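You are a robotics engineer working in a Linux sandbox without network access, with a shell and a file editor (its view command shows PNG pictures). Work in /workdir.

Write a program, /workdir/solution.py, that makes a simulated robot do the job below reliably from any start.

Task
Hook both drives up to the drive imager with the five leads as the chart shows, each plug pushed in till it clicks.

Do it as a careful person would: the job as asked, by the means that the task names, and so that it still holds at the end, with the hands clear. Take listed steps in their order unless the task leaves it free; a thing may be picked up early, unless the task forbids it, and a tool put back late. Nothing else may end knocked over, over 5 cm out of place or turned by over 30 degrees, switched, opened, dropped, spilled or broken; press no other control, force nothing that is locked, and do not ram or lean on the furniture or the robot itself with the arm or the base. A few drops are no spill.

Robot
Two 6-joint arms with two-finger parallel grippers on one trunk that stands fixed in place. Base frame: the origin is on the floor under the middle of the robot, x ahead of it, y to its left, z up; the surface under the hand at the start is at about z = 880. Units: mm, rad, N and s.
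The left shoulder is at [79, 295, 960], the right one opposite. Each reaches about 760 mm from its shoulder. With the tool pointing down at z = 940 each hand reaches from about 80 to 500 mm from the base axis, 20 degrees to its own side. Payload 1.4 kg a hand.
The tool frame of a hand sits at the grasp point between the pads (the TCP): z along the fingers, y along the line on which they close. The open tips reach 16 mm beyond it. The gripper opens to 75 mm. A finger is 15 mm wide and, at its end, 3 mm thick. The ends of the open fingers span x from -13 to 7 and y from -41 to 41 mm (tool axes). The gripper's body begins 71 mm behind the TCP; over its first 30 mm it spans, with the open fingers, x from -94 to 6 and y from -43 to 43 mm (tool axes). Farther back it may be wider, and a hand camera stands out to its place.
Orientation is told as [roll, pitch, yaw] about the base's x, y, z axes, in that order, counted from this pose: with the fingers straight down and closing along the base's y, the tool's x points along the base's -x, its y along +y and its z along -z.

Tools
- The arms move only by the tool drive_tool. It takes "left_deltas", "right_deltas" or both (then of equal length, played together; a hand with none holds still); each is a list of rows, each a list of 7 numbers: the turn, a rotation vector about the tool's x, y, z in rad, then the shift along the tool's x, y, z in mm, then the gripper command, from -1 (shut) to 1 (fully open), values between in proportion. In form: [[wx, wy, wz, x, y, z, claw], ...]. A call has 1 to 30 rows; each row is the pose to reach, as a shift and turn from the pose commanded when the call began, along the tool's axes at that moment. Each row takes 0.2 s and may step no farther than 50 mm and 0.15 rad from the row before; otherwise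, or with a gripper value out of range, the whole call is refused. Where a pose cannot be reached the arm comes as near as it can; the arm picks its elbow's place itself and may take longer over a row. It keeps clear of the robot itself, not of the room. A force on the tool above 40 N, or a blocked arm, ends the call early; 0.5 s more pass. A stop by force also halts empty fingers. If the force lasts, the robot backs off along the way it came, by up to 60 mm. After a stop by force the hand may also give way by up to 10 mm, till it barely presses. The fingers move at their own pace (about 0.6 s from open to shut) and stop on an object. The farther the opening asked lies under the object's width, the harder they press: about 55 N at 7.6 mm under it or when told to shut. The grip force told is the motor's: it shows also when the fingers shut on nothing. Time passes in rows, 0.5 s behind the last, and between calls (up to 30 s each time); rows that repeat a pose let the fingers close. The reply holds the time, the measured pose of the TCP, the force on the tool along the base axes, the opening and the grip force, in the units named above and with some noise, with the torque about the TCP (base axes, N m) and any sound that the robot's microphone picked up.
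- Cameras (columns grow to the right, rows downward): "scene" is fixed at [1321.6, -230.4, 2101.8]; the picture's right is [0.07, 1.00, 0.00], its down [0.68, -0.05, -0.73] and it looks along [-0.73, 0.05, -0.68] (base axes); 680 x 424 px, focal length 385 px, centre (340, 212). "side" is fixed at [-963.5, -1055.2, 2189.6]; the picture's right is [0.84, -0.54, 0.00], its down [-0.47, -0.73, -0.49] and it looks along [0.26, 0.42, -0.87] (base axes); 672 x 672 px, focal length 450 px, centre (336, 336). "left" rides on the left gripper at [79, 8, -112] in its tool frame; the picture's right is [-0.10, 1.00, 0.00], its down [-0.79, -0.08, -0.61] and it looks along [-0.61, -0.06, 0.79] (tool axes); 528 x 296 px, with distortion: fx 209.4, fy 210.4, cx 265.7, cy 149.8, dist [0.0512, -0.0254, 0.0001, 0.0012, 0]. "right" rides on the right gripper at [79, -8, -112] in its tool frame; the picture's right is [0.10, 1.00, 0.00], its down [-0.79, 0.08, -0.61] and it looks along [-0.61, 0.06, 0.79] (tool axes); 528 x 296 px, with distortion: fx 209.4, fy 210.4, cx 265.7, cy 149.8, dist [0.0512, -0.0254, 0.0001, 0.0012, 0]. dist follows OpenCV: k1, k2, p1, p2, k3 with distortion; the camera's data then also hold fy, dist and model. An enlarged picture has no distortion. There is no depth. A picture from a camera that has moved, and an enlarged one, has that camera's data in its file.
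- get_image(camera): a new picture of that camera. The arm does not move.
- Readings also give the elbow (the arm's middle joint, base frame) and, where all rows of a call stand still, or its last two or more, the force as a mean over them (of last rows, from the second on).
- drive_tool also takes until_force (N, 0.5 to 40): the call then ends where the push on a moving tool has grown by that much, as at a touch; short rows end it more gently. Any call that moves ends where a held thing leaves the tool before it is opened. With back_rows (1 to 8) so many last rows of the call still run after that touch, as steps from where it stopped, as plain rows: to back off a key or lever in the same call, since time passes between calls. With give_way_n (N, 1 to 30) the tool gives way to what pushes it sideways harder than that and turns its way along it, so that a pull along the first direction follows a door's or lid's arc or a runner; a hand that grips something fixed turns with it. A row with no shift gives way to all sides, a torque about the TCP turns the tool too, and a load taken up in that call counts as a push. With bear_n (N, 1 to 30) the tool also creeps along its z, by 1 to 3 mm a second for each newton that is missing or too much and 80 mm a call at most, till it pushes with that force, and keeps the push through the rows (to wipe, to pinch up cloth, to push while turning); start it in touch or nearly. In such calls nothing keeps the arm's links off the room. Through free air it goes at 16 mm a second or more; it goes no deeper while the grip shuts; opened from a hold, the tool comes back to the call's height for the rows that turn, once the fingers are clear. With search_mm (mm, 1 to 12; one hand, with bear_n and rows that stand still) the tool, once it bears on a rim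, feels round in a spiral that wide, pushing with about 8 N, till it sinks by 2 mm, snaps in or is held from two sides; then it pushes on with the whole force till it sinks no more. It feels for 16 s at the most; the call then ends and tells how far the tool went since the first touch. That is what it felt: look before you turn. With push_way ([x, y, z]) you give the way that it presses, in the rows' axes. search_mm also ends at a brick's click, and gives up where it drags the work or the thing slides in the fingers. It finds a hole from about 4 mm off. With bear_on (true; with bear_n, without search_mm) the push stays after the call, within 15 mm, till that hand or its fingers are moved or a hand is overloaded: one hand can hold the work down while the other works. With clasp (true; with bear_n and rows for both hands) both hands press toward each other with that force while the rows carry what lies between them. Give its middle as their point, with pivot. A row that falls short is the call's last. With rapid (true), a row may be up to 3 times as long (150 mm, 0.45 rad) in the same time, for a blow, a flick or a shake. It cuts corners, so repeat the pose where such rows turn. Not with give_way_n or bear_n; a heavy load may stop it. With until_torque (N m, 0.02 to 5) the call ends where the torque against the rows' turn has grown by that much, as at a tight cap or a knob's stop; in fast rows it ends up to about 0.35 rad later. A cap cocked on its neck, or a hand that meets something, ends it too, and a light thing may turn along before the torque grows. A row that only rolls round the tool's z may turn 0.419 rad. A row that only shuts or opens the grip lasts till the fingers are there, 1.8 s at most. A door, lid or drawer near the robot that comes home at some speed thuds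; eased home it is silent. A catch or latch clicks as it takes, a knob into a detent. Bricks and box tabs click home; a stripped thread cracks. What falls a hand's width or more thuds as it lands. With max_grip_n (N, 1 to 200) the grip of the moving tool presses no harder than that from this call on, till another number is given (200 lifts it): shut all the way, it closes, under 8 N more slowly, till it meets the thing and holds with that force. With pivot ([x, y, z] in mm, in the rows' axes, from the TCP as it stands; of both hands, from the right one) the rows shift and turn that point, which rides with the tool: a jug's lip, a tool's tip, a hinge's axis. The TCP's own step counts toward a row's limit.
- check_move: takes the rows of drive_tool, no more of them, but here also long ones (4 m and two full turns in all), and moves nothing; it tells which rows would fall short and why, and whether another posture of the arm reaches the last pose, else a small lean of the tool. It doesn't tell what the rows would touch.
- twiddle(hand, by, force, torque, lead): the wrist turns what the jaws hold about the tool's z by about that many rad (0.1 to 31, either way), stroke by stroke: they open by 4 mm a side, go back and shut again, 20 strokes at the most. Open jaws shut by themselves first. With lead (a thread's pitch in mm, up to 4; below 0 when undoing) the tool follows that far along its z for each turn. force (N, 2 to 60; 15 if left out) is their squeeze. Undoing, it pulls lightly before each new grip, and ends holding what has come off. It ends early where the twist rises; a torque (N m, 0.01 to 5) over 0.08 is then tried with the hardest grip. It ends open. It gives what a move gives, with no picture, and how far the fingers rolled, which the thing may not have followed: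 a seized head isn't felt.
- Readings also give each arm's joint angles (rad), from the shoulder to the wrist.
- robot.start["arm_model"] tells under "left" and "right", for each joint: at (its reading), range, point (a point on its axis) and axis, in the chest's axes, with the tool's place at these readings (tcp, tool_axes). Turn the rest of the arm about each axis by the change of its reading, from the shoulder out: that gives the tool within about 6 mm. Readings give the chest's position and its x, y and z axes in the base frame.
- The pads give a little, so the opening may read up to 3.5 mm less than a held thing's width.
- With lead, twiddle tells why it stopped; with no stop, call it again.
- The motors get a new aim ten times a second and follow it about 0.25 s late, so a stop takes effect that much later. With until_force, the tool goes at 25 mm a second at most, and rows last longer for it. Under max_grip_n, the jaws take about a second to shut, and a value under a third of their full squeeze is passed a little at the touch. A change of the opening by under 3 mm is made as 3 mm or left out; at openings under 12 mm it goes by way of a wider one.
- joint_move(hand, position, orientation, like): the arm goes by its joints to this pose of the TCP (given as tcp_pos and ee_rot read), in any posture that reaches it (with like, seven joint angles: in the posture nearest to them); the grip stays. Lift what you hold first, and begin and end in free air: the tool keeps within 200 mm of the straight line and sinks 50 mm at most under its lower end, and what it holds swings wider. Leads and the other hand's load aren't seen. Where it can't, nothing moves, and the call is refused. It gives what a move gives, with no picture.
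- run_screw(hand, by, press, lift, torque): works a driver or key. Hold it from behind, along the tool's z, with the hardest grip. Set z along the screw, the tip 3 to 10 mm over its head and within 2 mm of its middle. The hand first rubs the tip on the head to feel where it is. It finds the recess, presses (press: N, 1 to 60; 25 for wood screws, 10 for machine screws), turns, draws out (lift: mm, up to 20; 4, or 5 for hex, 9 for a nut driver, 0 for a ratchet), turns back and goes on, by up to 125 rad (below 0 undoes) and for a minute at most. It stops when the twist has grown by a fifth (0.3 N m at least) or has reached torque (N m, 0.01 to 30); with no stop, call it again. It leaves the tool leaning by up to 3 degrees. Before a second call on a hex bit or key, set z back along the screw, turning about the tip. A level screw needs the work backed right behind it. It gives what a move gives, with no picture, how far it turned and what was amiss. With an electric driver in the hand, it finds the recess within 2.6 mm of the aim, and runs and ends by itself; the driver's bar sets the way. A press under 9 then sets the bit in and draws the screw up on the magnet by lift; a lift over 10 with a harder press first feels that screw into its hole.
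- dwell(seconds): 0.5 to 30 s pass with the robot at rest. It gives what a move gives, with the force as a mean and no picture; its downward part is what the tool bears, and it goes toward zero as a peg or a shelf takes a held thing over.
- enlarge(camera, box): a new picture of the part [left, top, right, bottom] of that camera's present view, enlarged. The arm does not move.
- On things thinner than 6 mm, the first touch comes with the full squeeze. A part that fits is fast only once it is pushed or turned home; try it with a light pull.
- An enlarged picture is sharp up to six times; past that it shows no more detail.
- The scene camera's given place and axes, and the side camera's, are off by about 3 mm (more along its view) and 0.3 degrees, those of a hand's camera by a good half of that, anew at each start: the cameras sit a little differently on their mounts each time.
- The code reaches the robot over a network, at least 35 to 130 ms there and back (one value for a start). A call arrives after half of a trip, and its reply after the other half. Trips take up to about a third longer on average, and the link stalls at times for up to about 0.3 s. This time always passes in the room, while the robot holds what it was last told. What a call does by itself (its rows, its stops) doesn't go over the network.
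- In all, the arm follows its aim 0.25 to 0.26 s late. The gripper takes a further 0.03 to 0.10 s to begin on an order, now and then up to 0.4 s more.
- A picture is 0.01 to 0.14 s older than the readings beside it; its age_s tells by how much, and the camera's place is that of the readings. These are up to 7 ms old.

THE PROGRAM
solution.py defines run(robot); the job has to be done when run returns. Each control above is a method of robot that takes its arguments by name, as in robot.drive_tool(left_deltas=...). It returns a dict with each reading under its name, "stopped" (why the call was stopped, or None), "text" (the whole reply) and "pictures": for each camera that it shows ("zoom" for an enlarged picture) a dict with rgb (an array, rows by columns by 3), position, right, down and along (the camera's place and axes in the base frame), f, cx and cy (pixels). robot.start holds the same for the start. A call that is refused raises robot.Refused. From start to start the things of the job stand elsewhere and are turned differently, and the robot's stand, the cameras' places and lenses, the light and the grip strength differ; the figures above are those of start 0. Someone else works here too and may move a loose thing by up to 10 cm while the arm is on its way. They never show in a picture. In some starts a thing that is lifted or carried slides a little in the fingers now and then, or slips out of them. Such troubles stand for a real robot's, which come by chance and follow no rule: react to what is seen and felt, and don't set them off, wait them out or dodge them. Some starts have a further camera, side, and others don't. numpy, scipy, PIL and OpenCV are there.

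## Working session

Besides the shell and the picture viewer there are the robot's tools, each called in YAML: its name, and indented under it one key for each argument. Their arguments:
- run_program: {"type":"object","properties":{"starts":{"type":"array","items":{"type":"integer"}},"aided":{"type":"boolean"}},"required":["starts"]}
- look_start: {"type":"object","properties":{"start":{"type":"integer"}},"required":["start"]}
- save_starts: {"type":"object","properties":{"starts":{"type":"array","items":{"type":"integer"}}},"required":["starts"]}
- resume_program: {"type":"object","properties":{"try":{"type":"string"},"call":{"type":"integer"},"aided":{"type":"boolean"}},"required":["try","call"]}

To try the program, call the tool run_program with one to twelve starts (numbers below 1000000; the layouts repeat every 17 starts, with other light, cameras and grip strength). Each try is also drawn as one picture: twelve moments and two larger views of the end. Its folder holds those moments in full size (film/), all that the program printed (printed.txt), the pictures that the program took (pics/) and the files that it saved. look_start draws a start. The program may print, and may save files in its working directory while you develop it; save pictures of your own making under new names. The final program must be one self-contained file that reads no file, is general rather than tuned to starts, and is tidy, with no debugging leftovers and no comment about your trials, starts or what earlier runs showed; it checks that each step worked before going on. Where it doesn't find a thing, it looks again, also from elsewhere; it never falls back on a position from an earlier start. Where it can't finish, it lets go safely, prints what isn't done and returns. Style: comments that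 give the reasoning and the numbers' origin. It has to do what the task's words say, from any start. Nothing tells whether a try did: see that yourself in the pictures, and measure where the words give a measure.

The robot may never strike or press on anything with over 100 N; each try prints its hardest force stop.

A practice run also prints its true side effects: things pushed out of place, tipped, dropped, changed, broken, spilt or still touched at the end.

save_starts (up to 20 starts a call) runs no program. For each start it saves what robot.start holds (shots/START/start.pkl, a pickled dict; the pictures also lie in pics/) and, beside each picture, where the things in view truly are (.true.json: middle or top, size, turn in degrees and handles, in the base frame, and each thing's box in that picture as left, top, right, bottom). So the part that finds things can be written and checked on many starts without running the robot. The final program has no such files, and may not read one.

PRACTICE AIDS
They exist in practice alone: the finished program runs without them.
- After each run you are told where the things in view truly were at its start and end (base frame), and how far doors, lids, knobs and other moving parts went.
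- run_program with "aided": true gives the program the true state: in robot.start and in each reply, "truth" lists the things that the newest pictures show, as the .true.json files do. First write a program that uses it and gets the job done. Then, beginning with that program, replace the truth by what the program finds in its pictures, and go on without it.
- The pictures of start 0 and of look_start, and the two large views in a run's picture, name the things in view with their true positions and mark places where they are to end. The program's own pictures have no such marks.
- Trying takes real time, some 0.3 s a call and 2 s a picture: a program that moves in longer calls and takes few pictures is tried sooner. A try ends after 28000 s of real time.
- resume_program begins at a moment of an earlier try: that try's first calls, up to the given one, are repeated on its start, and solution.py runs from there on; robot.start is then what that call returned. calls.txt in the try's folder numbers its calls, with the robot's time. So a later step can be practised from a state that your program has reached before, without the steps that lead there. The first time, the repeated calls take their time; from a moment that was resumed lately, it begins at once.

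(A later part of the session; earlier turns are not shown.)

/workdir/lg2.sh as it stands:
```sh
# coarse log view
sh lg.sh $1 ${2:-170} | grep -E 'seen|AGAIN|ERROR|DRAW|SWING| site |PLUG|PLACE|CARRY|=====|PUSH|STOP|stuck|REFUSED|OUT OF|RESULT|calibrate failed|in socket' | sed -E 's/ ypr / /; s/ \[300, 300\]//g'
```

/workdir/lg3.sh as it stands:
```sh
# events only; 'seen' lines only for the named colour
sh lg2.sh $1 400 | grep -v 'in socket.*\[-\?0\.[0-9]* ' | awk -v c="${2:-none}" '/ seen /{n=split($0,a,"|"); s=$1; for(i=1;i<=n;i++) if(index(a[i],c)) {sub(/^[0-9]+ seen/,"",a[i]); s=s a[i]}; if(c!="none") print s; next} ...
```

```bash
cd /workdir && cat src/e_job.py
```

```text
# ---------------------------------------------------------------- the job

# The chart's five leads, each with its left socket first. A cord that is in stands out as an arch,
# under which no loose plug may slide. So the leads overlap in turn from the middle outward, and
# each one waits on the outer side of those before it.
CHART = [("green", "source serial", "imager source serial"),
         ("red", "source data", "imager source data"),
         ("yellow", "source power", "imager source power"),
         ("yellow", "imager target power", "target power"),
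         ("blue", "imager target data", "target data")]
SPAN = 175.0          # a plug that lies farther to the side of its fellow is drawn along by the stiff cord
MOST_SPAN = 390.0     # and that far at most, so that it is drawn a cord's length and no more
CARRY_COST = 150.0    # what one more carry counts as in choosing where to lay a lead


class Link:
    """A line of the chart."""

    def __init__(self, colour, *names):
        self.colour, self.kind, self.names = colour, KIND[colour], names
        self.sockets = [SOCKETS[name] for name in names]
        self.state = dict.fromkeys(self.sockets, "empty")          # or "part way", or "home"
        self.clicked = set()                                       # sockets whose plug was heard to click
        self.middle = np.mean(self.sockets)
        self.zone = self.sockets[1] - 25, self.sockets[0] + 25     # what its cord takes up once it is in
        self.sites = []                                            # where its lead has been laid down
        self.misses = 0                                            # tries in a row that got no plug in

    @property
    def open(self):
        return [y for y in self.sockets if self.state[y] == "empty"]

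    @property
    def anchor(self):
        """The socket that has its plug, while the other is open."""
        return next(y for y in self.sockets if y not in self.open)

    def overlap(self, low, high):
        return max(0, min(high, self.zone[1]) - max(low, self.zone[0]))

    def leaves_clear(self, socket, y, others):
        """Whether a plug that lies at y stays clear of these links' cords when its fellow goes into this socket."""
        ends, half = socket + np.clip(y - socket, -SPAN, SPAN), WIDTH[self.kind] / 2
        return not any(other.overlap(ends - half, ends + half) for other in others)


class Job:
    def __init__(self, robot):
        self.arms = [Arm(robot, "left"), Arm(robot, "right")]
        self.links = [Link(*line) for line in CHART]
        self.plan, self.loose = None, []
        self.avoid = []                 # places where a grip on a cord, or putting a plug down, has been tried

    def seated(self, but=None):
        """The corners of the plugs that are in their sockets."""
        return [plug_solid(seat_of(y), link.kind, 1.5)
                for link in self.links for y in link.sockets if y not in link.open and y != but]

    def arm_for(self, y):
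        return self.arms[0 if y > 0 else 1]

    def use(self, arm):
        """Park every arm but this one."""
        for other in self.arms:
            if other is not arm:
                other.park()
        return arm

    def look_at(self, *patches):
        for x, y in patches:
            self.use(self.arm_for(y)).look_over(self.plan, x, y)
        colours = {link.colour for link in self.links if link.open}
        self.loose = [lead for colour in sorted(colours) for lead in self.plan.loose(colour)]
        show(self)  #dbg

    def lead_for(self, link):
        """The loose lead that serves this link: of its colour, and nearer to it than to the other such link."""
        def distance(lead, to):
            if len(to.open) == 1:
                return lead.gap_to((BOOT_X, to.anchor)) + 200 * len(lead.plugs) - 400
            return np.hypot(lead.middle[0], lead.middle[1] - to.middle)

        rivals = [other for other in self.links if other.colour == link.colour and other.open]
        leads = [lead for lead in self.loose if lead.colour == link.colour]
        if len(leads) < len(rivals):
            leads = [lead for lead in leads if min(rivals, key=lambda to: distance(lead, to)) is link]
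        return min(leads, key=lambda lead: distance(lead, link), default=None)

    def survey(self, link):
        """Look till the link's lead is found: in front of the devices, then beside and behind them."""
        side = np.sign(link.middle)
        self.plan = Plan(self.seated())
        for count, patches in enumerate([
                [(-130, -200 * side), (-130, 200 * side)], [(130, 350 * side)], [(-60, 400 * side), (-130, 30 * side)],
                [(130, -350 * side)], [(-60, -400 * side), (170, 250 * side), (170, -250 * side)]]):
            self.look_at(*patches)
            lead = self.lead_for(link)
            if lead and (count >= 2 or len(lead.plugs) == 2 and len(lead.cords[0]) * STRIDE > 200):
                return lead
        return None

    def survey_loose_end(self, link):
        """Look for a lead's second plug; if none shows, go by the cord that leaves its first."""
        self.plan = Plan(self.seated())
        for patches in ([(-130, link.middle)], [(-130, link.anchor - 170), (-130, link.anchor + 170)]):
            self.look_at(*patches)
            lead = self.lead_for(link)
            if lead and np.hypot(*lead.middle - (BOOT_X, link.anchor)) < CORD_LENGTH + 30:
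                return lead
        self.plan = Plan(self.seated())
        self.look_at((-130, link.anchor))
        return self.plan.trailing(link.colour, seat_of(link.anchor))

    def uppermost(self, lead):
        """The loose lead that lies on this one, or on that in turn; this one if none does."""
        for _ in range(2):
            lead = next((other for other in self.loose if other is not lead and self.plan.lies_on(other, lead)), lead)
        return lead

    def link_for(self, lead, serving):
        if lead is self.lead_for(serving):
            return serving
        links = [link for link in self.links if link.colour == lead.colour and link.open]
        return min(links, key=lambda link: (link is serving, abs(link.middle - lead.middle[1])))

    def sites(self, lead, serving, waiting):
        """The places along the bench's front for this lead, the best first: each with how bad it is,
        and the loose leads that lie there. waiting holds the leads that wait for this one to be
        moved, each with the place that it is meant for."""
        link = self.link_for(lead, serving)
        before = [other for other in self.links if other is not link and (
            other is serving or len(other.open) < 2 or self.links.index(other) < self.links.index(link))]
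        sites = []
        for y in np.arange(UPSTAND_Y + 110, 430, 6):
            spans = [way * (y - socket) + LAID_HALF for socket, way in zip(link.sockets, (-1, 1))
                     if way * (y - socket) > 0 and link.leaves_clear(socket, y + way * LAID_HALF, before)]
            span = min(spans, default=np.inf)
            cost = 0.1 * abs(y - link.middle) + (0.3 * max(0, span - SPAN) if span < MOST_SPAN - 15 else 2 * CARRY_COST)
            cost += 8 * sum(other.overlap(y - LAID_HALF - 20, y + LAID_HALF + 20) for other in before)
            cost += 8 * sum(max(0, 2 * LAID_HALF + 50 - abs(y - place)) for _, place in waiting)
            cost += 40 * sum(abs(y - place) < 10 for place in link.sites)
            strands = [(x, y + side * LAID_HALF) for x in range(-230, -20, 15) for side in (-1, -0.3, 0.3, 1)]
            gaps = {other: other.gap_to(strands).min() for other in self.loose if other is not lead}
            there = [other for other, gap in gaps.items() if gap < 18]
            cost += sum(min(0.4 * max(0, 36 - gap) ** 2, CARRY_COST) for gap in gaps.values())
            if not any(other in there for other, _ in waiting):
                sites.append((cost, y, there))
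        return sorted(sites, key=lambda site: site[0])

    def move_lead(self, lead, serving, waiting=()):
        """Carry a lead toward its sockets, or out of the way of the link that is being served; if its
        best place is taken, carry the lead that lies there instead. False if nothing can be carried."""
        sites, options = self.sites(lead, serving, waiting), []
        for grip in [grip for arm in self.arms for grip in cord_grips(arm, lead, self.plan, self.avoid)]:
            chosen = []
            for cost, y, there in sites:
                if len(chosen) < 4 and all(abs(y - other) > 50 for other in chosen):
                    path = grip.lay_path(y)
                    if all(grip.arm.slack(T) > -0.02 and lean_of(T) < 0.75 for T in path):
                        chosen.append(y)
                        options.append((cost + grip.cost + 40 * lean_of(path[1]), grip, y, there))
        barred = set()
        for cost, grip, y, there in sorted(options, key=lambda option: option[0]):
            if grip in barred or barred.intersection(there):
                continue
            if there:
                log(" site", y, "for", lead.colour, "taken by", there[0].colour, round(cost))  #dbg
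                if self.move_lead(there[0], serving, (*waiting, (lead, y))):
                    return True
                barred.add(there[0])
            elif not self.use(grip.arm).free_of_itself(shift(z=130) @ grip.tool, grip.tool):
                barred.add(grip)
            elif grip.arm.free_of_itself(*grip.lay_path(y)):
                log("CARRY", lead.colour, lead.middle, "by", grip.arm.side, "at", grip.point, "longer", grip.longer, "lean", round(lean_of(grip.tool), 2), "to", y, "cost", round(grip.cost), round(cost))  #dbg
                if carry(lead, grip, y, self.plan):
                    self.link_for(lead, serving).sites.append(y)
                else:
                    log("  CARRY FAILED")  #dbg
                    self.avoid.append(grip.point)
                return True
        log("NO CARRY", lead.colour, lead.middle, len(options))  #dbg
        return False

    def shift_loose_end(self, link, lead):
        """Move a lead's loose end by its cord: low along the bench if another cord may run over the
        plug, else through the air to the open side. False if the cord can't be taken."""
        home, heights = link.anchor, self.plan.heights()
        covered = lead.plugs and not self.has_room(link, lead.plugs[0], self.plan.clearance(lead))
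        options = []
        for grip in [grip for arm in self.arms for grip in cord_grips(arm, lead, self.plan, self.avoid, along=60)]:
            path = grip.draw_path()
            if np.linalg.norm(path[0][:2, 3] - grip.tool[:2, 3]) > 20:
                options.append((grip.cost + (0 if covered else 400), grip, path))
            for bend in () if covered else (2.2, -2.2, 1.8, -1.8):
                clear = link.leaves_clear(home, home + SPAN * np.sign(bend), self.arches(link))
                cost = 200 * (not clear) + 40 * abs(bend + wrap(grip.way)) + 100 * (2.2 - abs(bend))
                options.append((grip.cost + cost, grip, grip.swing_path(home, bend)))
        for _, grip, path in sorted(options, key=lambda option: option[0]):
            if (all(grip.arm.slack(T) > -0.02 and keeps_clear(heights, T, 30) for T in path)
                    and self.use(grip.arm).free_of_itself(shift(z=130) @ grip.tool, grip.tool, *path)):
                log("DRAW" if len(path) == 1 else "SWING", lead.colour, grip.arm.side, grip.point, grip.along, pstr(path[-1]))  #dbg
                draw(lead, grip, path, self.plan)
                self.avoid.append(grip.point)
                return True
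        log("NO DRAW", len(options))  #dbg
        return False

    def way_in(self, link, plug, y, heights):
        """An arm and a tilt with which this plug can go straight into the socket at y, if any."""
        if lies_flat(plug):
            for arm in sorted(self.arms, key=lambda arm: arm is not self.arm_for(y + plug[1, 3])):
                tilt = tilt_for(arm, plug, link.kind, y, heights)
                if tilt is not None:
                    return arm, tilt
        return None

    def arches(self, link):
        """The other links that have a plug in."""
        return [other for other in self.links if other is not link and len(other.open) < 2]

    def has_room(self, link, plug, clearance):
        """Whether no other cord runs over this plug or where the fingers go."""
        half = WIDTH[link.kind] / 2
        return read_plan(clearance, apply(plug, block((-18, -8, 2), (-half - 3, 0, half + 3), (0,)))).min() > 4

    def first_plug(self, link, lead):
        """Which plug of a loose lead can go straight into which socket, if any, and by which arm and tilt."""
        heights = self.plan.heights()
        plugs = sorted(lead.plugs, key=lambda plug: -plug[1, 3])
        if len(plugs) < 2 or not all(lies_flat(plug) and abs(heading(plug)) < 0.9 for plug in plugs):
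            return None
        clearance, options = self.plan.clearance(lead), []
        for first, other, y, way in ((*plugs, link.open[0], -1), (*plugs[::-1], link.open[1], 1)):
            # The plug that stays must end neither under the first one nor among other cords.
            span = way * (other[1, 3] - y)
            if (32 < span < MOST_SPAN and other[0, 3] < -30 and self.has_room(link, first, clearance)
                    and link.leaves_clear(y, other[1, 3], self.arches(link))):
                way_in = self.way_in(link, first, y, heights)
                if way_in:
                    cost = span + 100 * (way_in[0] is not self.arm_for(link.middle))
                    options.append((cost + CARRY_COST * len(self.in_the_way(link, lead, y)), first, y, *way_in))
        return min(options, key=lambda option: option[0])[1:] if options else None

    def in_the_way(self, link, lead, y):
        """The other loose leads that lie before this link's sockets, or between its lead and the one at y."""
        ys = [*link.zone, y, *(plug[1, 3] for plug in lead.plugs)]
        return [other for other in self.loose if other is not lead and other.lies_in((-170, 0), (min(ys), max(ys)))]

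    def place_plug(self, link, lead):
        """Put the one loose plug of a lead where, and as, it can be taken for its socket."""
        plug, heights, clearance = lead.plugs[0], self.plan.heights(), self.plan.clearance(lead)
        home, width, places = link.anchor, across(plug, link.kind), []
        for x, aside, yaw, side in itertools.product(range(-190, -55, 20), range(60, 200, 18), (0.1, 0.5, 0.9, 1.3), (1, -1)):
            place = lying(x, home + side * aside, side * yaw, link.kind)
            if (np.hypot(x - BOOT_X, aside) < SPAN + 35 and place[1, 3] > UPSTAND_Y + 90
                    and (x < -165 or link.leaves_clear(home, place[1, 3], self.arches(link)))
                    and read_plan(clearance, apply(place, [(-20, 0, 0), (0, 0, 0), (20, 0, 0)])).min() > WIDTH[link.kind] / 2 + 14):
                # It stays best where its cord would leave it: 105 mm out, a span aside, turned outward.
                strain = 0.5 * abs(x + 105) + abs(aside - SPAN) + 60 * abs(yaw - 0.9)
                tried = sum(np.linalg.norm(place[:2, 3] - spot) < 25 for spot in self.avoid)
                places.append((strain + 0.3 * np.linalg.norm((place - plug)[:2, 3]) + 60 * tried, place))
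        grips = [(arm, tilt, reverse) for reverse in (False, True) for tilt in (0.3, 0.55, 0.0) for arm in self.arms
                 if can_take(arm, plug_grip(plug, tilt, reverse), width, heights)]
        for _, place in sorted(places, key=lambda place: place[0]):
            if not self.way_in(link, place, link.open[0], heights):
                continue
            for (arm, *grip), roll in itertools.product(grips, (0,) if width != THICKNESS else (1, -1)):
                # A plug on its side is rolled by 55 degrees, past where it topples, and let go 14 mm up.
                tool = shift(z=14 * abs(roll)) @ place @ pose(turn("x", 0.96 * roll)) @ inv(place) @ plug_grip(place, *grip)
                if can_take(arm, tool, width, heights) and self.use(arm).free_of_itself(plug_grip(plug, *grip), tool):
                    log("PLACE", link.colour, pstr(plug), "to", pstr(place), arm.side, grip, roll)  #dbg
                    link.misses += 1
                    if take_plug(arm, link.colour, plug, self.plan, *grip) is not None:
                        set_down(arm, width, tool)
                        self.avoid.append(place[:2, 3])
                    return True
        log("NO PLACE", pstr(plug), len(grips), len(places))  #dbg
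        return False

    def plug_in(self, link, plug, y, arm, tilt):
        """Take this plug and push it into the socket at y; if it doesn't go in, put it back."""
        log("PLUG", link.colour, pstr(plug), "to", y, arm.side, "tilt", tilt)  #dbg
        link.misses += 1
        held = take_plug(self.use(arm), link.colour, plug, self.plan, tilt)
        if held is None:
            return
        taken, insertion = arm.tool(), Insertion(arm, link.colour, held, y, self.seated())
        if insertion.run():
            log("  PUSH OK")  #dbg
            link.state[y], link.misses = "home", 0
            link.clicked.add(y)
            let_go(arm, WIDTH[link.kind])
        elif insertion.stuck:
            log("  PUSH FAILED True")  #dbg
            # Let go, it straightens itself in the socket.
            link.state[y] = "part way"
            let_go(arm, WIDTH[link.kind])
            self.make_sure(link, y)
        else:
            log("  PUSH FAILED False")  #dbg
            set_down(arm, WIDTH[link.kind], taken)

    def stands_out(self, link, y):
        """How far the plug in this socket stands out of its seat: inf if none is there, None if the
        socket can't be made out. Unless it is plainly home, it is seen from two places."""
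        seen, hidden = [], self.seated() + [plug_solid(seat_of(y), link.kind, 3)]
        for back in (75, 115, 50):
            view = view_of_sockets(self.use(self.arm_for(y)), y, hidden, back)
            if view:
                seen.append(in_socket(view, link.colour, y))
                if seen[0] < HOME / 2 or len(seen) == 2:
                    break
        return np.mean([out for out in seen if out < np.inf] or seen) if seen else None

    def make_sure(self, link, y):
        """See whether the plug is home in this socket, and push it on if it may be only part way in."""
        for pushes in range(3):
            out = self.stands_out(link, y)
            if out is None:
                return
            limit = HOME_IF_CLICKED if pushes and y in link.clicked else HOME
            link.state[y] = "home" if out < limit else "part way" if out < np.inf else "empty"
            if out > HOME_IF_CLICKED:
                link.clicked.discard(y)
            if link.state[y] != "part way" or pushes == 2:
                return
            log("AGAIN", link.colour, y, out)  #dbg
            if push_again(self.arm_for(y), link.colour, y, out, self.seated(but=y)):
                link.clicked.add(y)

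    def first_end(self, link, stubborn):
        """One step toward getting a lead's first plug in. False if there is nothing to try."""
        lead = self.survey(link)
        if lead is None:
            return False
        step = self.first_plug(link, lead)
        in_the_way = self.in_the_way(link, lead, step[1]) if step else []
        for other in [self.uppermost(lead)] * (self.uppermost(lead) is not lead) + [lead] * (stubborn or not step) + in_the_way:
            if self.move_lead(self.uppermost(other), link):
                return True
        if step:
            self.plug_in(link, *step)
        return bool(step)

    def second_end(self, link, stubborn):
        """One step toward getting a lead's second plug in. False if there is nothing to try."""
        lead = self.survey_loose_end(link)
        if lead is None:
            return False
        if not lead.plugs:
            return self.shift_loose_end(link, lead)
        plug, y = lead.plugs[0], link.open[0]
        if (stubborn or not self.has_room(link, plug, self.plan.clearance(lead))) and self.shift_loose_end(link, lead):
            return True
        way_in = self.way_in(link, plug, y, self.plan.heights())
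        if way_in:
            self.plug_in(link, plug, y, *way_in)
            return True
        return self.place_plug(link, lead) or self.shift_loose_end(link, lead)

    def attempt(self, step, *arguments):
        """A step that breaks off on an error puts down what it holds and counts as one to try again."""
        try:
            return step(*arguments)
        except Exception as error:
            log("ERROR", traceback.format_exc())  #dbg
            print(f"Had to break off {step.__name__}: {error!r}")
            for arm in self.arms:
                if arm.opening == 0:
                    here = arm.tool()
                    set_down(arm, WIDTH["power"], pose(here[:3, :3], (-90, here[1, 3], 20)))
            return True

    def orient(self):
        for arm in self.arms:
            if not arm.oriented:
                self.use(arm).find_devices()

    def connect(self, link):
        """Work on a link till both its plugs are in. Every step begins with a fresh look, so what has
        slipped or been moved is simply found again. A plug that fails twice is laid down anew."""
        for _ in range(16):
            if not link.open:
                return
            stubborn, link.misses = link.misses >= 2, link.misses if link.misses < 2 else 0
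            if not self.attempt(self.first_end if len(link.open) == 2 else self.second_end, link, stubborn):
                return

    def undone(self):
        return [(link, name, link.state[y]) for link in self.links for name, y in zip(link.names, link.sockets)
                if link.state[y] != "home"]

    def do(self):
        """Connect all links and then see that every plug is still home; go over it up to twice more."""
        for _ in range(3):
            self.attempt(self.orient)
            if all(arm.oriented for arm in self.arms):
                for link in self.links:
                    log("=====", link.names)  #dbg
                    self.connect(link)
                for y, link in sorted((y, link) for link in self.links for y in link.sockets):
                    self.attempt(self.make_sure, link, y)
            if not self.undone():
                return


def run(robot):
    robot = Rec(robot)  #dbg
    job = Job(robot)
    job.use(None)
    job.do()
    job.use(None)
    log("RESULT", job.undone())  #dbg
    for link, name, state in job.undone():
        print(f"Not done: the {link.colour} lead is {'not' if state == 'empty' else 'only part way'} in the {name} socket.")
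    if not job.undone():
        print("All ten plugs are home.")
```

```bash
cd /workdir && cat src/d_skill.py
```

```text
# ---------------------------------------------------------------- carrying a lead by its cord

PLUG_LENGTH = BOOT_LENGTH + 2 * HALF_BODY + TIP_LENGTH
FINGER_TIP = 16.0
LANDING_X = -38.0          # where the hanging plugs touch down, clear of the devices' fronts
LAID_HALF = 39.0           # and how far to each side of the lead's middle
BOOT_X = -2 * HALF_BODY - BOOT_LENGTH       # where the cord leaves a plug that is home


def lean_of(tool):
    return np.arccos(np.clip(-tool[2, 2], -1, 1))


def hanging_height(length):
    """The tool's height when a plug on this much cord just touches the bench; the bend takes up 12 mm."""
    return FINGER_TIP + length + PLUG_LENGTH - 12


class CordGrip:
    """A way to pinch a cord that runs this way at a point, this far along it from a plug."""

    def __init__(self, arm, point, way, yaw, along):
        self.arm, self.point, self.way, self.along = arm, point, way, along
        self.longer = max(along, CORD_LENGTH - along)
        self.tool = tool_pose((*point, FINGER_TIP), yaw, 0)
        for _ in range(2):      # a leaning finger touches with its rear corner
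            rot = arm.eased(pose(turn("z", yaw) @ DOWN, self.tool[:3, 3]))[:3, :3]
            self.tool = pose(rot, (*point, 0) - rot @ (1 + 6 * np.clip(-5 * rot[2, 0], -1, 1), 0, FINGER_TIP))
        self.cost = None

    def lay_path(self, y):
        """Over the site, down till the plugs touch, then back and down as fast as cord is paid out."""
        hanging = hanging_height(self.longer)
        end = -222 + 0.6 * max(0, self.longer - 180)      # a short end sticks out and lands beside the hand
        spots = [(LANDING_X, hanging + 65), (LANDING_X, hanging), (LANDING_X - 22, hanging - 12),
                 (LANDING_X - 65, hanging - 47), (end + 38, 70), (end, 21)]
        y += 8 * self.arm.sign                            # it hangs that far toward the fingers' front
        return [self.arm.eased(tool_pose((x, y, z), -self.arm.sign * np.pi / 2, 0)) for x, z in spots]

    def draw_path(self):
        """Along the cord and toward the bench's front edge, 10 mm above the mat. The stiff cord tries
        to straighten, and would spring a plug that got near that edge over it."""
        way = np.array([np.cos(self.way) - 1.1, np.sin(self.way)])
        end = np.maximum(self.point + 45 * way / np.linalg.norm(way), (min(-215, self.point[0]), UPSTAND_Y + 90))
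        return [self.arm.eased(shift(*(end - self.point), 10) @ self.tool)]

    def swing_path(self, home, bend):
        """For a lead that is in the socket at home: up till its loose plug hangs, round till the cord
        has bent that far from straight out (rad, to the left), then down and back as cord is paid
        out. Places are in lengths of the cord between socket and hand, which is never drawn taut."""
        length, hanging = CORD_LENGTH - self.along, hanging_height(self.along)
        turned, side = -bend - wrap(self.way), np.sign(bend)
        x, y = (self.point - (BOOT_X, home)) / length * (1, side)
        path = []
        for x, y, z, share in ((x, y, 50, 0), (x, y, hanging + 25, 0), (-0.6, 0.2, hanging + 25, 0.5),
                               (-0.44, 0.54, hanging + 25, 1), (-0.44, 0.54, hanging, 1), (-0.51, 0.45, hanging - 12, 1),
                               (-0.62, 0.3, hanging / 2 + 15, 1), (-0.73, 0.15, 21, 1)):
            most = np.sqrt(max(0.87**2 - ((z - SOCKET_Z) / length) ** 2, 0.1))
            x, y = length * min(1, most / np.hypot(x, y)) * np.array([x, y * side])
            path.append(self.arm.eased(tool_pose((BOOT_X + x, home + y, z), heading(self.tool) + np.pi + share * turned, 0)))
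        return path


def cord_grips(arm, lead, plan, avoid, along=CORD_LENGTH / 2):
    """The ways in which this arm can take a lead about this far along its cord, the best first."""
    heights, clearance, inland = plan.heights(), plan.clearance(lead), distance_to(~plan.mat)
    grips = []
    for cord in lead.cords:
        ways = np.unwrap(np.arctan2(*np.diff(cord, axis=0).T[::-1]))
        for k in range(3 if lead.unseen > 20 else 7, min(len(cord) - 2, 27), 2):
            point, way = cord[k], ways[k - 1:k + 1].mean()
            room = read_plan(clearance, [point])[0]
            if room < 9 or read_plan(inland, [point])[0] < 3:
                continue
            for reverse, skew in itertools.product((0, np.pi), (0, 0.4, -0.4)):
                grip = CordGrip(arm, point, way, way + reverse + skew, lead.unseen + k * STRIDE)
                lean, uneven = lean_of(grip.tool), abs(grip.tool[2, 1])
                if arm.slack(grip.tool) < -0.02 or lean > 0.7 or uneven > 0.22 or not keeps_clear(heights, grip.tool, 22):
                    continue
                # Laid with the same turn of its U, the lead keeps the same side up.
                same_side = wrap(-np.sign(ways[-1] - ways[0] + 1e-9) * np.pi / 2 + reverse)
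                # Fingers that lean or stand uneven get only a shallow hold on a cord.
                grip.cost = (0.08 * (grip.along - along) ** 2 + 40 * lean + 500 * max(0, lean - 0.3) + 300 * uneven
                             + 25 * abs(skew) + 6 * max(0, 16 - room) + 60 * (abs(same_side + arm.sign * np.pi / 2) > 1)
                             + 80 * sum(np.linalg.norm(point - spot) < 30 for spot in avoid))
                grips.append(grip)
    # Grips at much the same place and turn stand or fall together, so one of each will do.
    distinct = {}
    for grip in sorted(grips, key=lambda grip: grip.cost):
        distinct.setdefault((*np.round(grip.point / 30), np.round(heading(grip.tool) / 1.2)), grip)
    return list(distinct.values())[:10]


def cord_offset(view, hidden, lead, point):
    """How far from where the plan has it the cord lies round this point; None if it isn't found.
    What is hidden counts neither way, and along a straight cord the least shift is taken."""
    line = np.vstack([np.linspace(cord[:-1], cord[1:], 2, endpoint=False).reshape(-1, 2) for cord in lead.cords])
    distance = np.linalg.norm(line - point, axis=1)
    line, weight = line[distance < 50], np.exp(-(distance[distance < 50] / 25) ** 2)
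    shifts = np.stack(np.meshgrid(*[np.arange(-30, 30.1)] * 2), -1).reshape(-1, 2)
    uv = view.project(np.insert(line[:, None] + shifts, 2, CORD_RADIUS, axis=2))
    mm = view.f / apply(inv(view.camera), (*point, 0))[2]
    found = sample(cv2.GaussianBlur(view.maps[lead.colour], (0, 0), 1.2 * mm), uv)
    score = weight @ np.where(view.inside(uv) & (sample(hidden, uv) < 0.5), found, 0.3) / weight.sum()
    best = (score - 0.004 * np.linalg.norm(shifts, axis=1)).argmax()
    log("   cord offset", shifts[best], round(score[best], 2))  #dbg
    return shifts[best] if score[best] > 0.42 else None


def holds_cord(arm):
    """A cord reads about 2 mm in the shut fingers, nothing 0, and two cords over 5."""
    return 0.8 < arm.get("width") < 4.0


def pinch(lead, grip, plan):
    """Take a lead by its cord. The bench's height is unsure by 4 mm, so the fingers feel for it."""
    arm = grip.arm
    if not arm.travel(shift(z=130) @ grip.tool, opening=22):
        return False
    arm.calibrate([arm.look()], plan.seated)
    if not arm.travel(shift(z=30) @ grip.tool):
        return False
    view = arm.look((*grip.point, CORD_RADIUS), 170)
    offset = cord_offset(view, np.maximum(arm.hidden_by_hand(view), view.covered_by(DEVICES)), lead, grip.point)
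    if offset is None or not keeps_clear(plan.heights(), shift(*offset, 4) @ grip.tool, 18):
        return False
    arm.touch_down(shift(*offset, 0) @ grip.tool, beyond=5)
    state(arm, "   down")  #dbg
    arm.move(opening=0, hold=4)
    state(arm, "   shut")  #dbg
    return holds_cord(arm) and arm.move(shift(z=12) @ arm.tool(), speed=0.3, hold=0)


def release_cord(arm):
    arm.move(opening=30, hold=2)
    here = arm.tool()
    arm.travel(shift(z=max(0, 130 - here[2, 3])) @ here)


def carry(lead, grip, y, plan):
    """Lift a lead by its cord till the plugs hang, and lay it down with them facing the devices."""
    arm, path = grip.arm, grip.lay_path(y)
    # Rising toward the plugs lifts them from where they lie instead of dragging them.
    over = grip.point + 0.7 * (lead.middle - grip.point) * (lead.middle[0] < LANDING_X + 30)
    top = tool_pose((over[0], max(over[1], UPSTAND_Y + 125), path[0][2, 3]), -arm.sign * np.pi / 2, 0)
    carried = (pinch(lead, grip, plan)
               and arm.move(shift(z=25) @ arm.tool(), top, path[0], path[1], speed=0.6, smooth=True) and holds_cord(arm)
               and arm.move(*path[2:], speed=0.5))
    state(arm, "   laid")  #dbg
    release_cord(arm)
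    return carried


def draw(lead, grip, path, plan):
    """Move a lead's loose end by its cord."""
    if pinch(lead, grip, plan):
        grip.arm.move(*path, speed=0.35)
    release_cord(grip.arm)


# ---------------------------------------------------------------- taking a plug and pushing it home

NOSE = HALF_BODY + TIP_LENGTH
TILTS = (0.5, 0.62, 0.38, 0.74, 0.26)
PUSHES = (18, 26, 32, 38, 44)        # N, up to where the robot stops by itself
# A plug that hasn't clicked stops 2 to 3 mm short of its seat, and a picture tells that to about 1 mm.
HOME, HOME_IF_CLICKED = 1.4, 2.2
# The joints give like springs (N mm / rad): measured from the lag behind the command under load.
STIFFNESS = np.array([80, 80, 80, 10, 10, 10]) * 1000.0


def plug_grip(plug, tilt, reverse=False):
    """The tool's pose on a plug's rear half, which leaves 6 mm between fingers and device when it
    is home. The fingers end 4.5 mm under its middle: on a flat plug, that is 1 mm above the mat."""
    pitch = np.clip(-np.arcsin(plug[2, 0]), -0.25, 0.6)
    return (pose(turn("ZY", [heading(plug), pitch]), plug[:3, 3])
            @ tool_pose((-7, 0, -4.5 + 15 * np.cos(tilt) + 7 * np.sin(tilt)), reverse * np.pi, tilt))


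def seat_of(y):
    """The pose of a plug that is home in the socket at y."""
    return shift(-HALF_BODY, y, SOCKET_Z)


def plug_solid(plug, kind, margin):
    half = np.array([-1, 1])
    return apply(plug, block((-HALF_BODY - BOOT_LENGTH - margin, NOSE + margin),
                             half * (WIDTH[kind] / 2 + margin), half * (THICKNESS / 2 + margin)))


def lies_flat(plug):
    """Shutting fingers roll a plug level from 30 degrees."""
    return abs(plug[2, 1]) < 0.5


def across(plug, kind):
    """How wide the plug is for level fingers."""
    return WIDTH[kind] if abs(plug[2, 1]) < 0.7 else THICKNESS


def can_take(arm, tool, width, heights):
    return arm.slack(tool) > 0 and keeps_clear(heights, tool, width + 10)


def tilt_for(arm, plug, kind, y, heights):
    """The hand's tilt with which it can take this plug and push it into the socket at y, if any."""
    for tilt in TILTS:
        if can_take(arm, plug_grip(plug, tilt), WIDTH[kind], heights) and arm.slack(plug_grip(seat_of(y), tilt)) > 0.05:
            return tilt
    return None


def in_hand(arm, view, colour, held):
    """The plug's pose in the tool's frame, found anew from this guess; None if it isn't there."""
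    tool = view.camera @ inv(arm.camera_on_tool())
    best = (None, 0.0)
    for turned, reach in ((0, 2), (0, 5), (0.3, 5), (-0.3, 5)):
        guess = tool @ held @ pose(turn("y", turned))
        spread = np.diag((np.array([0.02, 0.04, 0.02, 0.7, 0.4, 0.7]) * reach) ** 2)
        best = max(best, fit_plug(view, colour, guess, spread, reach), key=lambda fit: fit[1])
        if best[1] > 0.75:
            break
    if best[1] > 0.55:      # the first fit is held back by the guess
        best = fit_plug(view, colour, best[0], np.diag(np.array([0.04, 0.08, 0.04, 2, 1, 2]) ** 2), 1.5)
    log("    in hand", pstr(inv(tool) @ best[0]), round(best[1], 2))  #dbg
    return inv(tool) @ best[0] if best[1] > 0.55 else None


def shut_on(arm, width):
    """Tells whether the fingers hold something this wide; if not, they open again. The pads give
    by about 1 mm, and a cord pinched along with a plug would add 3."""
    arm.move(opening=0, hold=3)
    state(arm, "   shut")  #dbg
    if -2.6 < arm.get("width") - width < 0.6:
        return True
    arm.move(opening=width + 10, hold=2)
    return False


def take_plug(arm, colour, plug, plan, *grip):
    """Pick a plug off the bench with this grip. Gives its pose in the tool's frame, or None."""
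    width = across(plug, KIND[colour])
    tool = plug_grip(plug, *grip)
    if not arm.travel(shift(z=100) @ tool, shift(z=28) @ tool, opening=width + 22):
        return None
    # It may have been moved since the last look.
    arm.calibrate([arm.look()], plan.seated)
    found, share = plug_at(arm.look(plug[:3, 3], 100), colour, plug[:3, 3], heading(plug) + np.linspace(-0.3, 0.3, 5))
    log("   hover", found is not None and pstr(found), share)  #dbg
    if share > 0.55 and across(found, KIND[colour]) == width and abs(wrap(heading(found) - heading(plug))) < 0.4:
        tool = plug_grip(found, *grip)
        if keeps_clear(plan.heights(), tool, width + 8):
            arm.opening = width + 10
            short = arm.touch_down(tool, beyond=1)
            state(arm, "   down")  #dbg
            held = inv(arm.tool()) @ found
            if short < 5.5 and shut_on(arm, width):
                # The pads centre it and turn it square to themselves.
                square = np.sign(held[1, :3]) * (np.abs(held[1, :3]) == np.abs(held[1, :3]).max())
                held[:3, :3] = held[:3, :3] @ Rotation.align_vectors([held[1, :3]], [square])[0].as_matrix()
                held[1, 3] = 0
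                return held
    arm.travel(shift(z=100) @ tool)
    return None


def pressing(arm, plug, held, force):
    """The command (as a reading) that keeps the held plug in this pose while it presses on with a
    force: the joints are sent as far beyond their places as their springs give under it."""
    q = arm.joints_for(plug @ inv(held))[0]
    read = forward(arm.sign, q) @ held
    torques = jacobian(arm.sign, q, apply(read, (NOSE, 0, 0)))[3:].T @ read[:3, 0] * force
    return forward(arm.sign, q + torques / STIFFNESS)


class Insertion:
    """Brings a held plug to the socket at y and pushes it home."""

    def __init__(self, arm, colour, held, y, seated):
        self.arm, self.colour, self.held, self.y, self.seated = arm, colour, held, y, seated
        self.aim = arm.aim
        self.miss = None
        self.stuck = False           # whether the socket holds the plug, though it hasn't clicked

    def goal(self, depth):
        return shift(depth - TIP_LENGTH, *self.aim) @ seat_of(self.y)

    def tool_at(self, depth):
        return self.goal(depth) @ inv(self.held)

    def depth(self):
        return apply(self.arm.tool() @ self.held, (NOSE, 0, 0))[0]

    def press(self, *forces):
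        return [pressing(self.arm, self.goal(2), self.held, force) for force in forces]

    def sight(self):
        """See plug and socket from where the hand is; False if either isn't recognised. The plug's
        distance from the camera is unsure by 2 mm, so the miss is where the ray to its tip meets the device."""
        arm, mouth = self.arm, np.array([0, self.y, SOCKET_Z])
        close = arm.look(mouth - (10, 0, 0), 170)
        held = in_hand(arm, close, self.colour, self.held)
        if held is None:
            return False
        in_camera = inv(arm.camera_on_tool()) @ held
        # The fingers and the plugs hide much of a drive, so the imager has to be in view as well.
        wide = arm.look(mouth * (1, 0.75, 1), 360)
        if not arm.calibrate([wide, close], self.seated + [plug_solid(close.camera @ in_camera, KIND[self.colour], 2)]):
            return False
        self.held = arm.camera_on_tool() @ in_camera
        tip = apply(close.camera @ in_camera, (NOSE, 0, 0))
        ray = tip - close.camera[:3, 3]
        self.miss = (tip - ray * (tip[0] - 0.7) / ray[0] - mouth)[1:]
        log("    tip", pstr(shift(*-mouth) @ close.camera @ in_camera @ shift(NOSE)), "miss", self.miss, "aim", self.aim, "tcp", arm.get("tcp_pos"))  #dbg
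        return True

    def well_held(self):
        """Whether the plug, which may slide or turn in the fingers, can still go home without
        the fingers' meeting the device, or the hand camera's meeting the cords."""
        tool = self.tool_at(TIP_LENGTH)
        points = apply(tool, hand_points(WIDTH[KIND[self.colour]]))
        return lean_of(tool) < 1.0 and points[points[:, 2] < IMAGER_TOP, 0].max(initial=-99) < -0.5

    def push_home(self):
        """Ever firmer pushes; tells whether the plug clicked. Each is kept under a second, after
        which the robot takes itself for blocked, and a rapid row allows for 12 N."""
        for force in PUSHES:
            ramp = list(np.linspace(8, force, 1 + int(np.ceil((force - 8) / 12))))
            self.arm.drive(self.press(*ramp, *ramp[::-1], 4), rapid=True)
            log("   push", force, self.arm.reply.get("heard"), round(self.depth(), 1), self.arm.get("wrist_force"))  #dbg
            if "snap" in str(self.arm.reply.get("heard")):
                return True
            # A plug that has got no deeper is on the rim, where a firmer push would turn it.
            if self.depth() < 1.2 and not (self.sight() and self.depth() > 1.2):
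                break
        return False

    def back_off(self):
        """Draw the plug back gently; False if the socket holds it."""
        if self.arm.move(self.tool_at(-22), speed=0.6) and self.depth() < -6:
            return self.arm.move(self.tool_at(-13), speed=0.6)
        self.stuck = self.depth() > -6
        log("   stuck", self.depth())  #dbg
        return False

    def run(self):
        """Tells whether the plug is home."""
        arm, here = self.arm, self.arm.tool()
        # The cord is drawn along well before the plugs that are in, and over their cords.
        over = shift(z=36) @ self.tool_at(-16)
        rise = shift(np.clip(-45 - here[0, 3], -20, 0), 0, 22) @ here
        if not arm.move(rise, shift(z=over[2, 3] - rise[2, 3]) @ rise, shift(-20) @ over, over, self.tool_at(-13), speed=0.6):
            return False
        for _ in range(6):
            if not (self.sight() and self.well_held()):
                return False
            # One unbroken run: started anew, the joints stick and jump. It ends leaning on with 4 N.
            rows = arm.rows_between(arm.true_from(arm.told), self.tool_at(-12), 0.5)
            arm.drive(rows + [arm.read_for(self.tool_at(d)) for d in (-9, -6, -3, 0, 2)] + self.press(1, 2.5, 4, 4))
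            seen = self.sight()
            if seen and self.depth() > -2.5 and np.abs(self.miss).max() < 1.4:
                if self.push_home():
                    arm.aim = (arm.aim + self.aim) / 2
                    return True
            elif seen:
                self.aim = np.clip(self.aim - 0.7 * np.clip(self.miss, -4, 4), -6, 6)
            # The joints' friction accounts for 10 mm at most: beyond that, the cord is caught.
            if not self.back_off() or np.abs(self.miss).max() > 10:
                return False
        return False


def let_go(arm, width):
    """Stop pressing, open a little, since other plugs are near, and rise."""
    here = arm.tool()
    arm.move(here, hold=0)
    arm.move(opening=width + 10, hold=3)
    arm.travel(here @ shift(z=-22), shift(-10, 0, 55) @ here @ shift(z=-22), speed=0.6)


def set_down(arm, width, tool):
    """Carry the held plug to where the tool has this pose, put it on the mat and rise."""
    if arm.get("width") > 1:
        here = arm.tool()
        clear = shift(np.clip(-60 - here[0, 3], -25, 0), 0, 0 if here[2, 3] > 40 else 20) @ here
        if arm.move(clear, shift(z=85 - clear[2, 3]) @ clear, shift(z=70) @ tool, shift(z=25) @ tool, speed=0.6):
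            arm.touch_down(shift(z=3) @ tool)
    let_go(arm, width)


def in_socket(view, colour, y):
    """How far the plug in the socket at y stands out of its seat; inf if no plug is there."""
    spread = np.diag(np.square([0.02, 0.03, 0.03, 3, 0.4, 0.3]))
    plug, share = max((fit_plug(view, colour, shift(-out) @ seat_of(y), spread, 2.5) for out in (0, 3.5)),
                      key=lambda fit: fit[1])
    log("   in socket", colour, y, pstr(inv(seat_of(y)) @ plug), round(share, 2))  #dbg
    return -HALF_BODY - plug[0, 3] if share > 0.45 else np.inf


def view_of_sockets(arm, y, seated, back):
    """A sharp picture from above of the sockets round y, pinned to the devices; None if that fails."""
    arm.travel(tool_pose((-back, y, 190), 0, 0), opening=75)
    views = [arm.look((0, 0.75 * y, SOCKET_Z), 480), arm.look((-10, y, SOCKET_Z), 180)]
    return views[1] if arm.calibrate(views, seated) else None


def push_again(arm, colour, y, out, seated):
    """Take a plug that stands out of its seat by this much, push and let go. Tells whether it clicked."""
    plug, width, clicked = shift(-out) @ seat_of(y), WIDTH[KIND[colour]], False
    tool = plug_grip(plug, TILTS[0])
    if arm.travel(shift(z=70) @ tool, shift(z=28) @ tool, opening=width + 12):
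        if arm.touch_down(tool) < 5.5 and shut_on(arm, width):
            held = inv(arm.tool()) @ plug
            held[1, 3] = 0
            insertion = Insertion(arm, colour, held, y, seated)
            clicked = insertion.sight() and insertion.push_home()
    let_go(arm, width)
    return clicked
```

```bash
cd /workdir && sh lg3.sh runs/030_start43 red 150 | head -230; ls runs/030_start43 runs/030_start43/film
```

```text
===== ('source serial', 'imager source serial')
20 red (-128,-117,-5) (-123,-61,-5) [300, 132] 
CARRY blue [-67 96] by right at [-212 133] longer 150 to -258 cost 8 177
51 red (-127,-117,-5) (-122,-61,-5) 
CARRY red [-125 -89] by left at [-264 -50] longer 174 to 252 cost 106 232
86 red (-108,185,-24) (-53,280,-7) 
CARRY red [-81 232] by left at [-213 291] longer 150 to 252 cost 0 166
116 red (-208,216,-12) [24] 
PLUG green [-48 15 5] [5 0 1.] to 177 left tilt 0
 PUSH FAILED False
155 red (-208,216,-12) [24] 
PLUG green [-47. 15 5] [3 4. 0] to 3 left tilt 0
 PUSH FAILED False
193 red (-208,216,-12) [24] 
CARRY green [-45 32] by left at [-184 -8] longer 150 to 90 cost 0 0
223 red (-208,216,-12) [24] 
PLUG green [-79 37 5] [-8 0 2] to 3 left tilt 0
237 red (-208,216,-12) [24] 
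PLUG green [-79 37. 5] [-8 0 2] to 3 left tilt 0
260 red (-209,216,-13) [12] 
PLUG green [-68 126 5] [39. 0 3] to 177 left tilt 0
STOP (left hand): the arm was blocked
===== ('source data', 'imager source data')
291 red (-208,216,-12) [24] 
296 red (-208,216,-12) [24] 
306 red (-209,218,-9 SIDE) [18] 
NO CARRY red [-209 218] 0
===== ('source power', 'imager source power')
318 red (-208,216,-12) [24] 
CARRY yellow [-1 380] by left at [-152 354] longer 150 to 300 cost 0 36
344 red (-208,216,-12) [24] 
PLUG yellow [-71 272 5] [-1 -0 -0] to 90 left tilt 0
STOP (left hand): the arm was blocked
368 red (-207,216,-12) [24] 
PLUG yellow [-78 281 5.] [62 -1 2] to 249 left tilt 0
STOP (left hand): the arm was blocked
===== ('imager target power', 'target power')
398 red (-208,216,-12) [24] 
CARRY yellow [24 -356] by right at [-127 -359] longer 150 to -114 cost 0 0
425 red (-208,216,-12) [24] 
PLUG yellow [-70 -166 5.] [-3 -0 2] to -185 right tilt 0
 PUSH FAILED False
504 red (-208,216,-12) [24] 
PLUG yellow [-71 -166 5] [-3 -0 1] to -185 right tilt 0
 PUSH FAILED False
581 red (-208,216,-12) [24] 
CARRY yellow [-70 -126] by right at [-221 -126] longer 150 to -126 cost 0 1
608 red (-208,216,-12) [24] 
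PLUG yellow [-69 -166 5] [2 -0 1] to -185 right tilt 0
674
PLUG yellow [-71 -93 5] [26 -0 -0] to -45 right tilt 0
===== ('imager target data', 'target data')
703 red (-208,216,-12) [24]
PLUG blue [-84 -227 5] [0 -0 -2] to -92 right tilt 0
723
PLUG blue [-67 -264 5] [-52 -0 -2] to -229 right tilt 0
===== ('source serial', 'imager source serial')
===== ('source data', 'imager source data')
788 red (-209,216,-12) [24]
793 red (-209,216,-12) [24]
803 red (-210,218,-9 SIDE) [24]
NO CARRY red [-210 218] 0
===== ('source power', 'imager source power')
===== ('imager target power', 'target power')
===== ('imager target data', 'target data')
===== ('source serial', 'imager source serial')
===== ('source data', 'imager source data')
856 red (-209,216,-12) [24]
861 red (-209,216,-12) [24]
871 red (-210,218,-10) [24]
NO CARRY red [-210 218] 0
===== ('source power', 'imager source power')
===== ('imager target power', 'target power')
===== ('imager target data', 'target data')
RESULT [(<<run_path>.Link object at 0x7fbcdd825bd0>, 'source data', 'empty'), (<<run_path>.Link object at 0x7fbcdd825bd0>, 'imager source data', 'empt
runs/030_start43:
calls.txt
film
film.png
log.txt
pics
plan020.png
plan051.png
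plan086.png
plan116.png
plan155.png
plan193.png
plan223.png
plan237.png
plan260.png
plan291.png
plan296.png
plan306.png
plan318.png
plan344.png
plan368.png
plan398.png
plan425.png
plan504.png
plan581.png
plan608.png
plan674.png
plan703.png
plan723.png
plan788.png
plan793.png
plan803.png
plan856.png
plan861.png
plan871.png
printed.txt
rec.jsonl
solution.py
start.pkl
views.jsonl

runs/030_start43/film:
00_0s.png
01_53s.png
02_89s.png
03_144s.png
04_208s.png
05_291s.png
06_371s.png
07_509s.png
08_696s.png
09_863s.png
10_1013s.png
11_1184s.png
```

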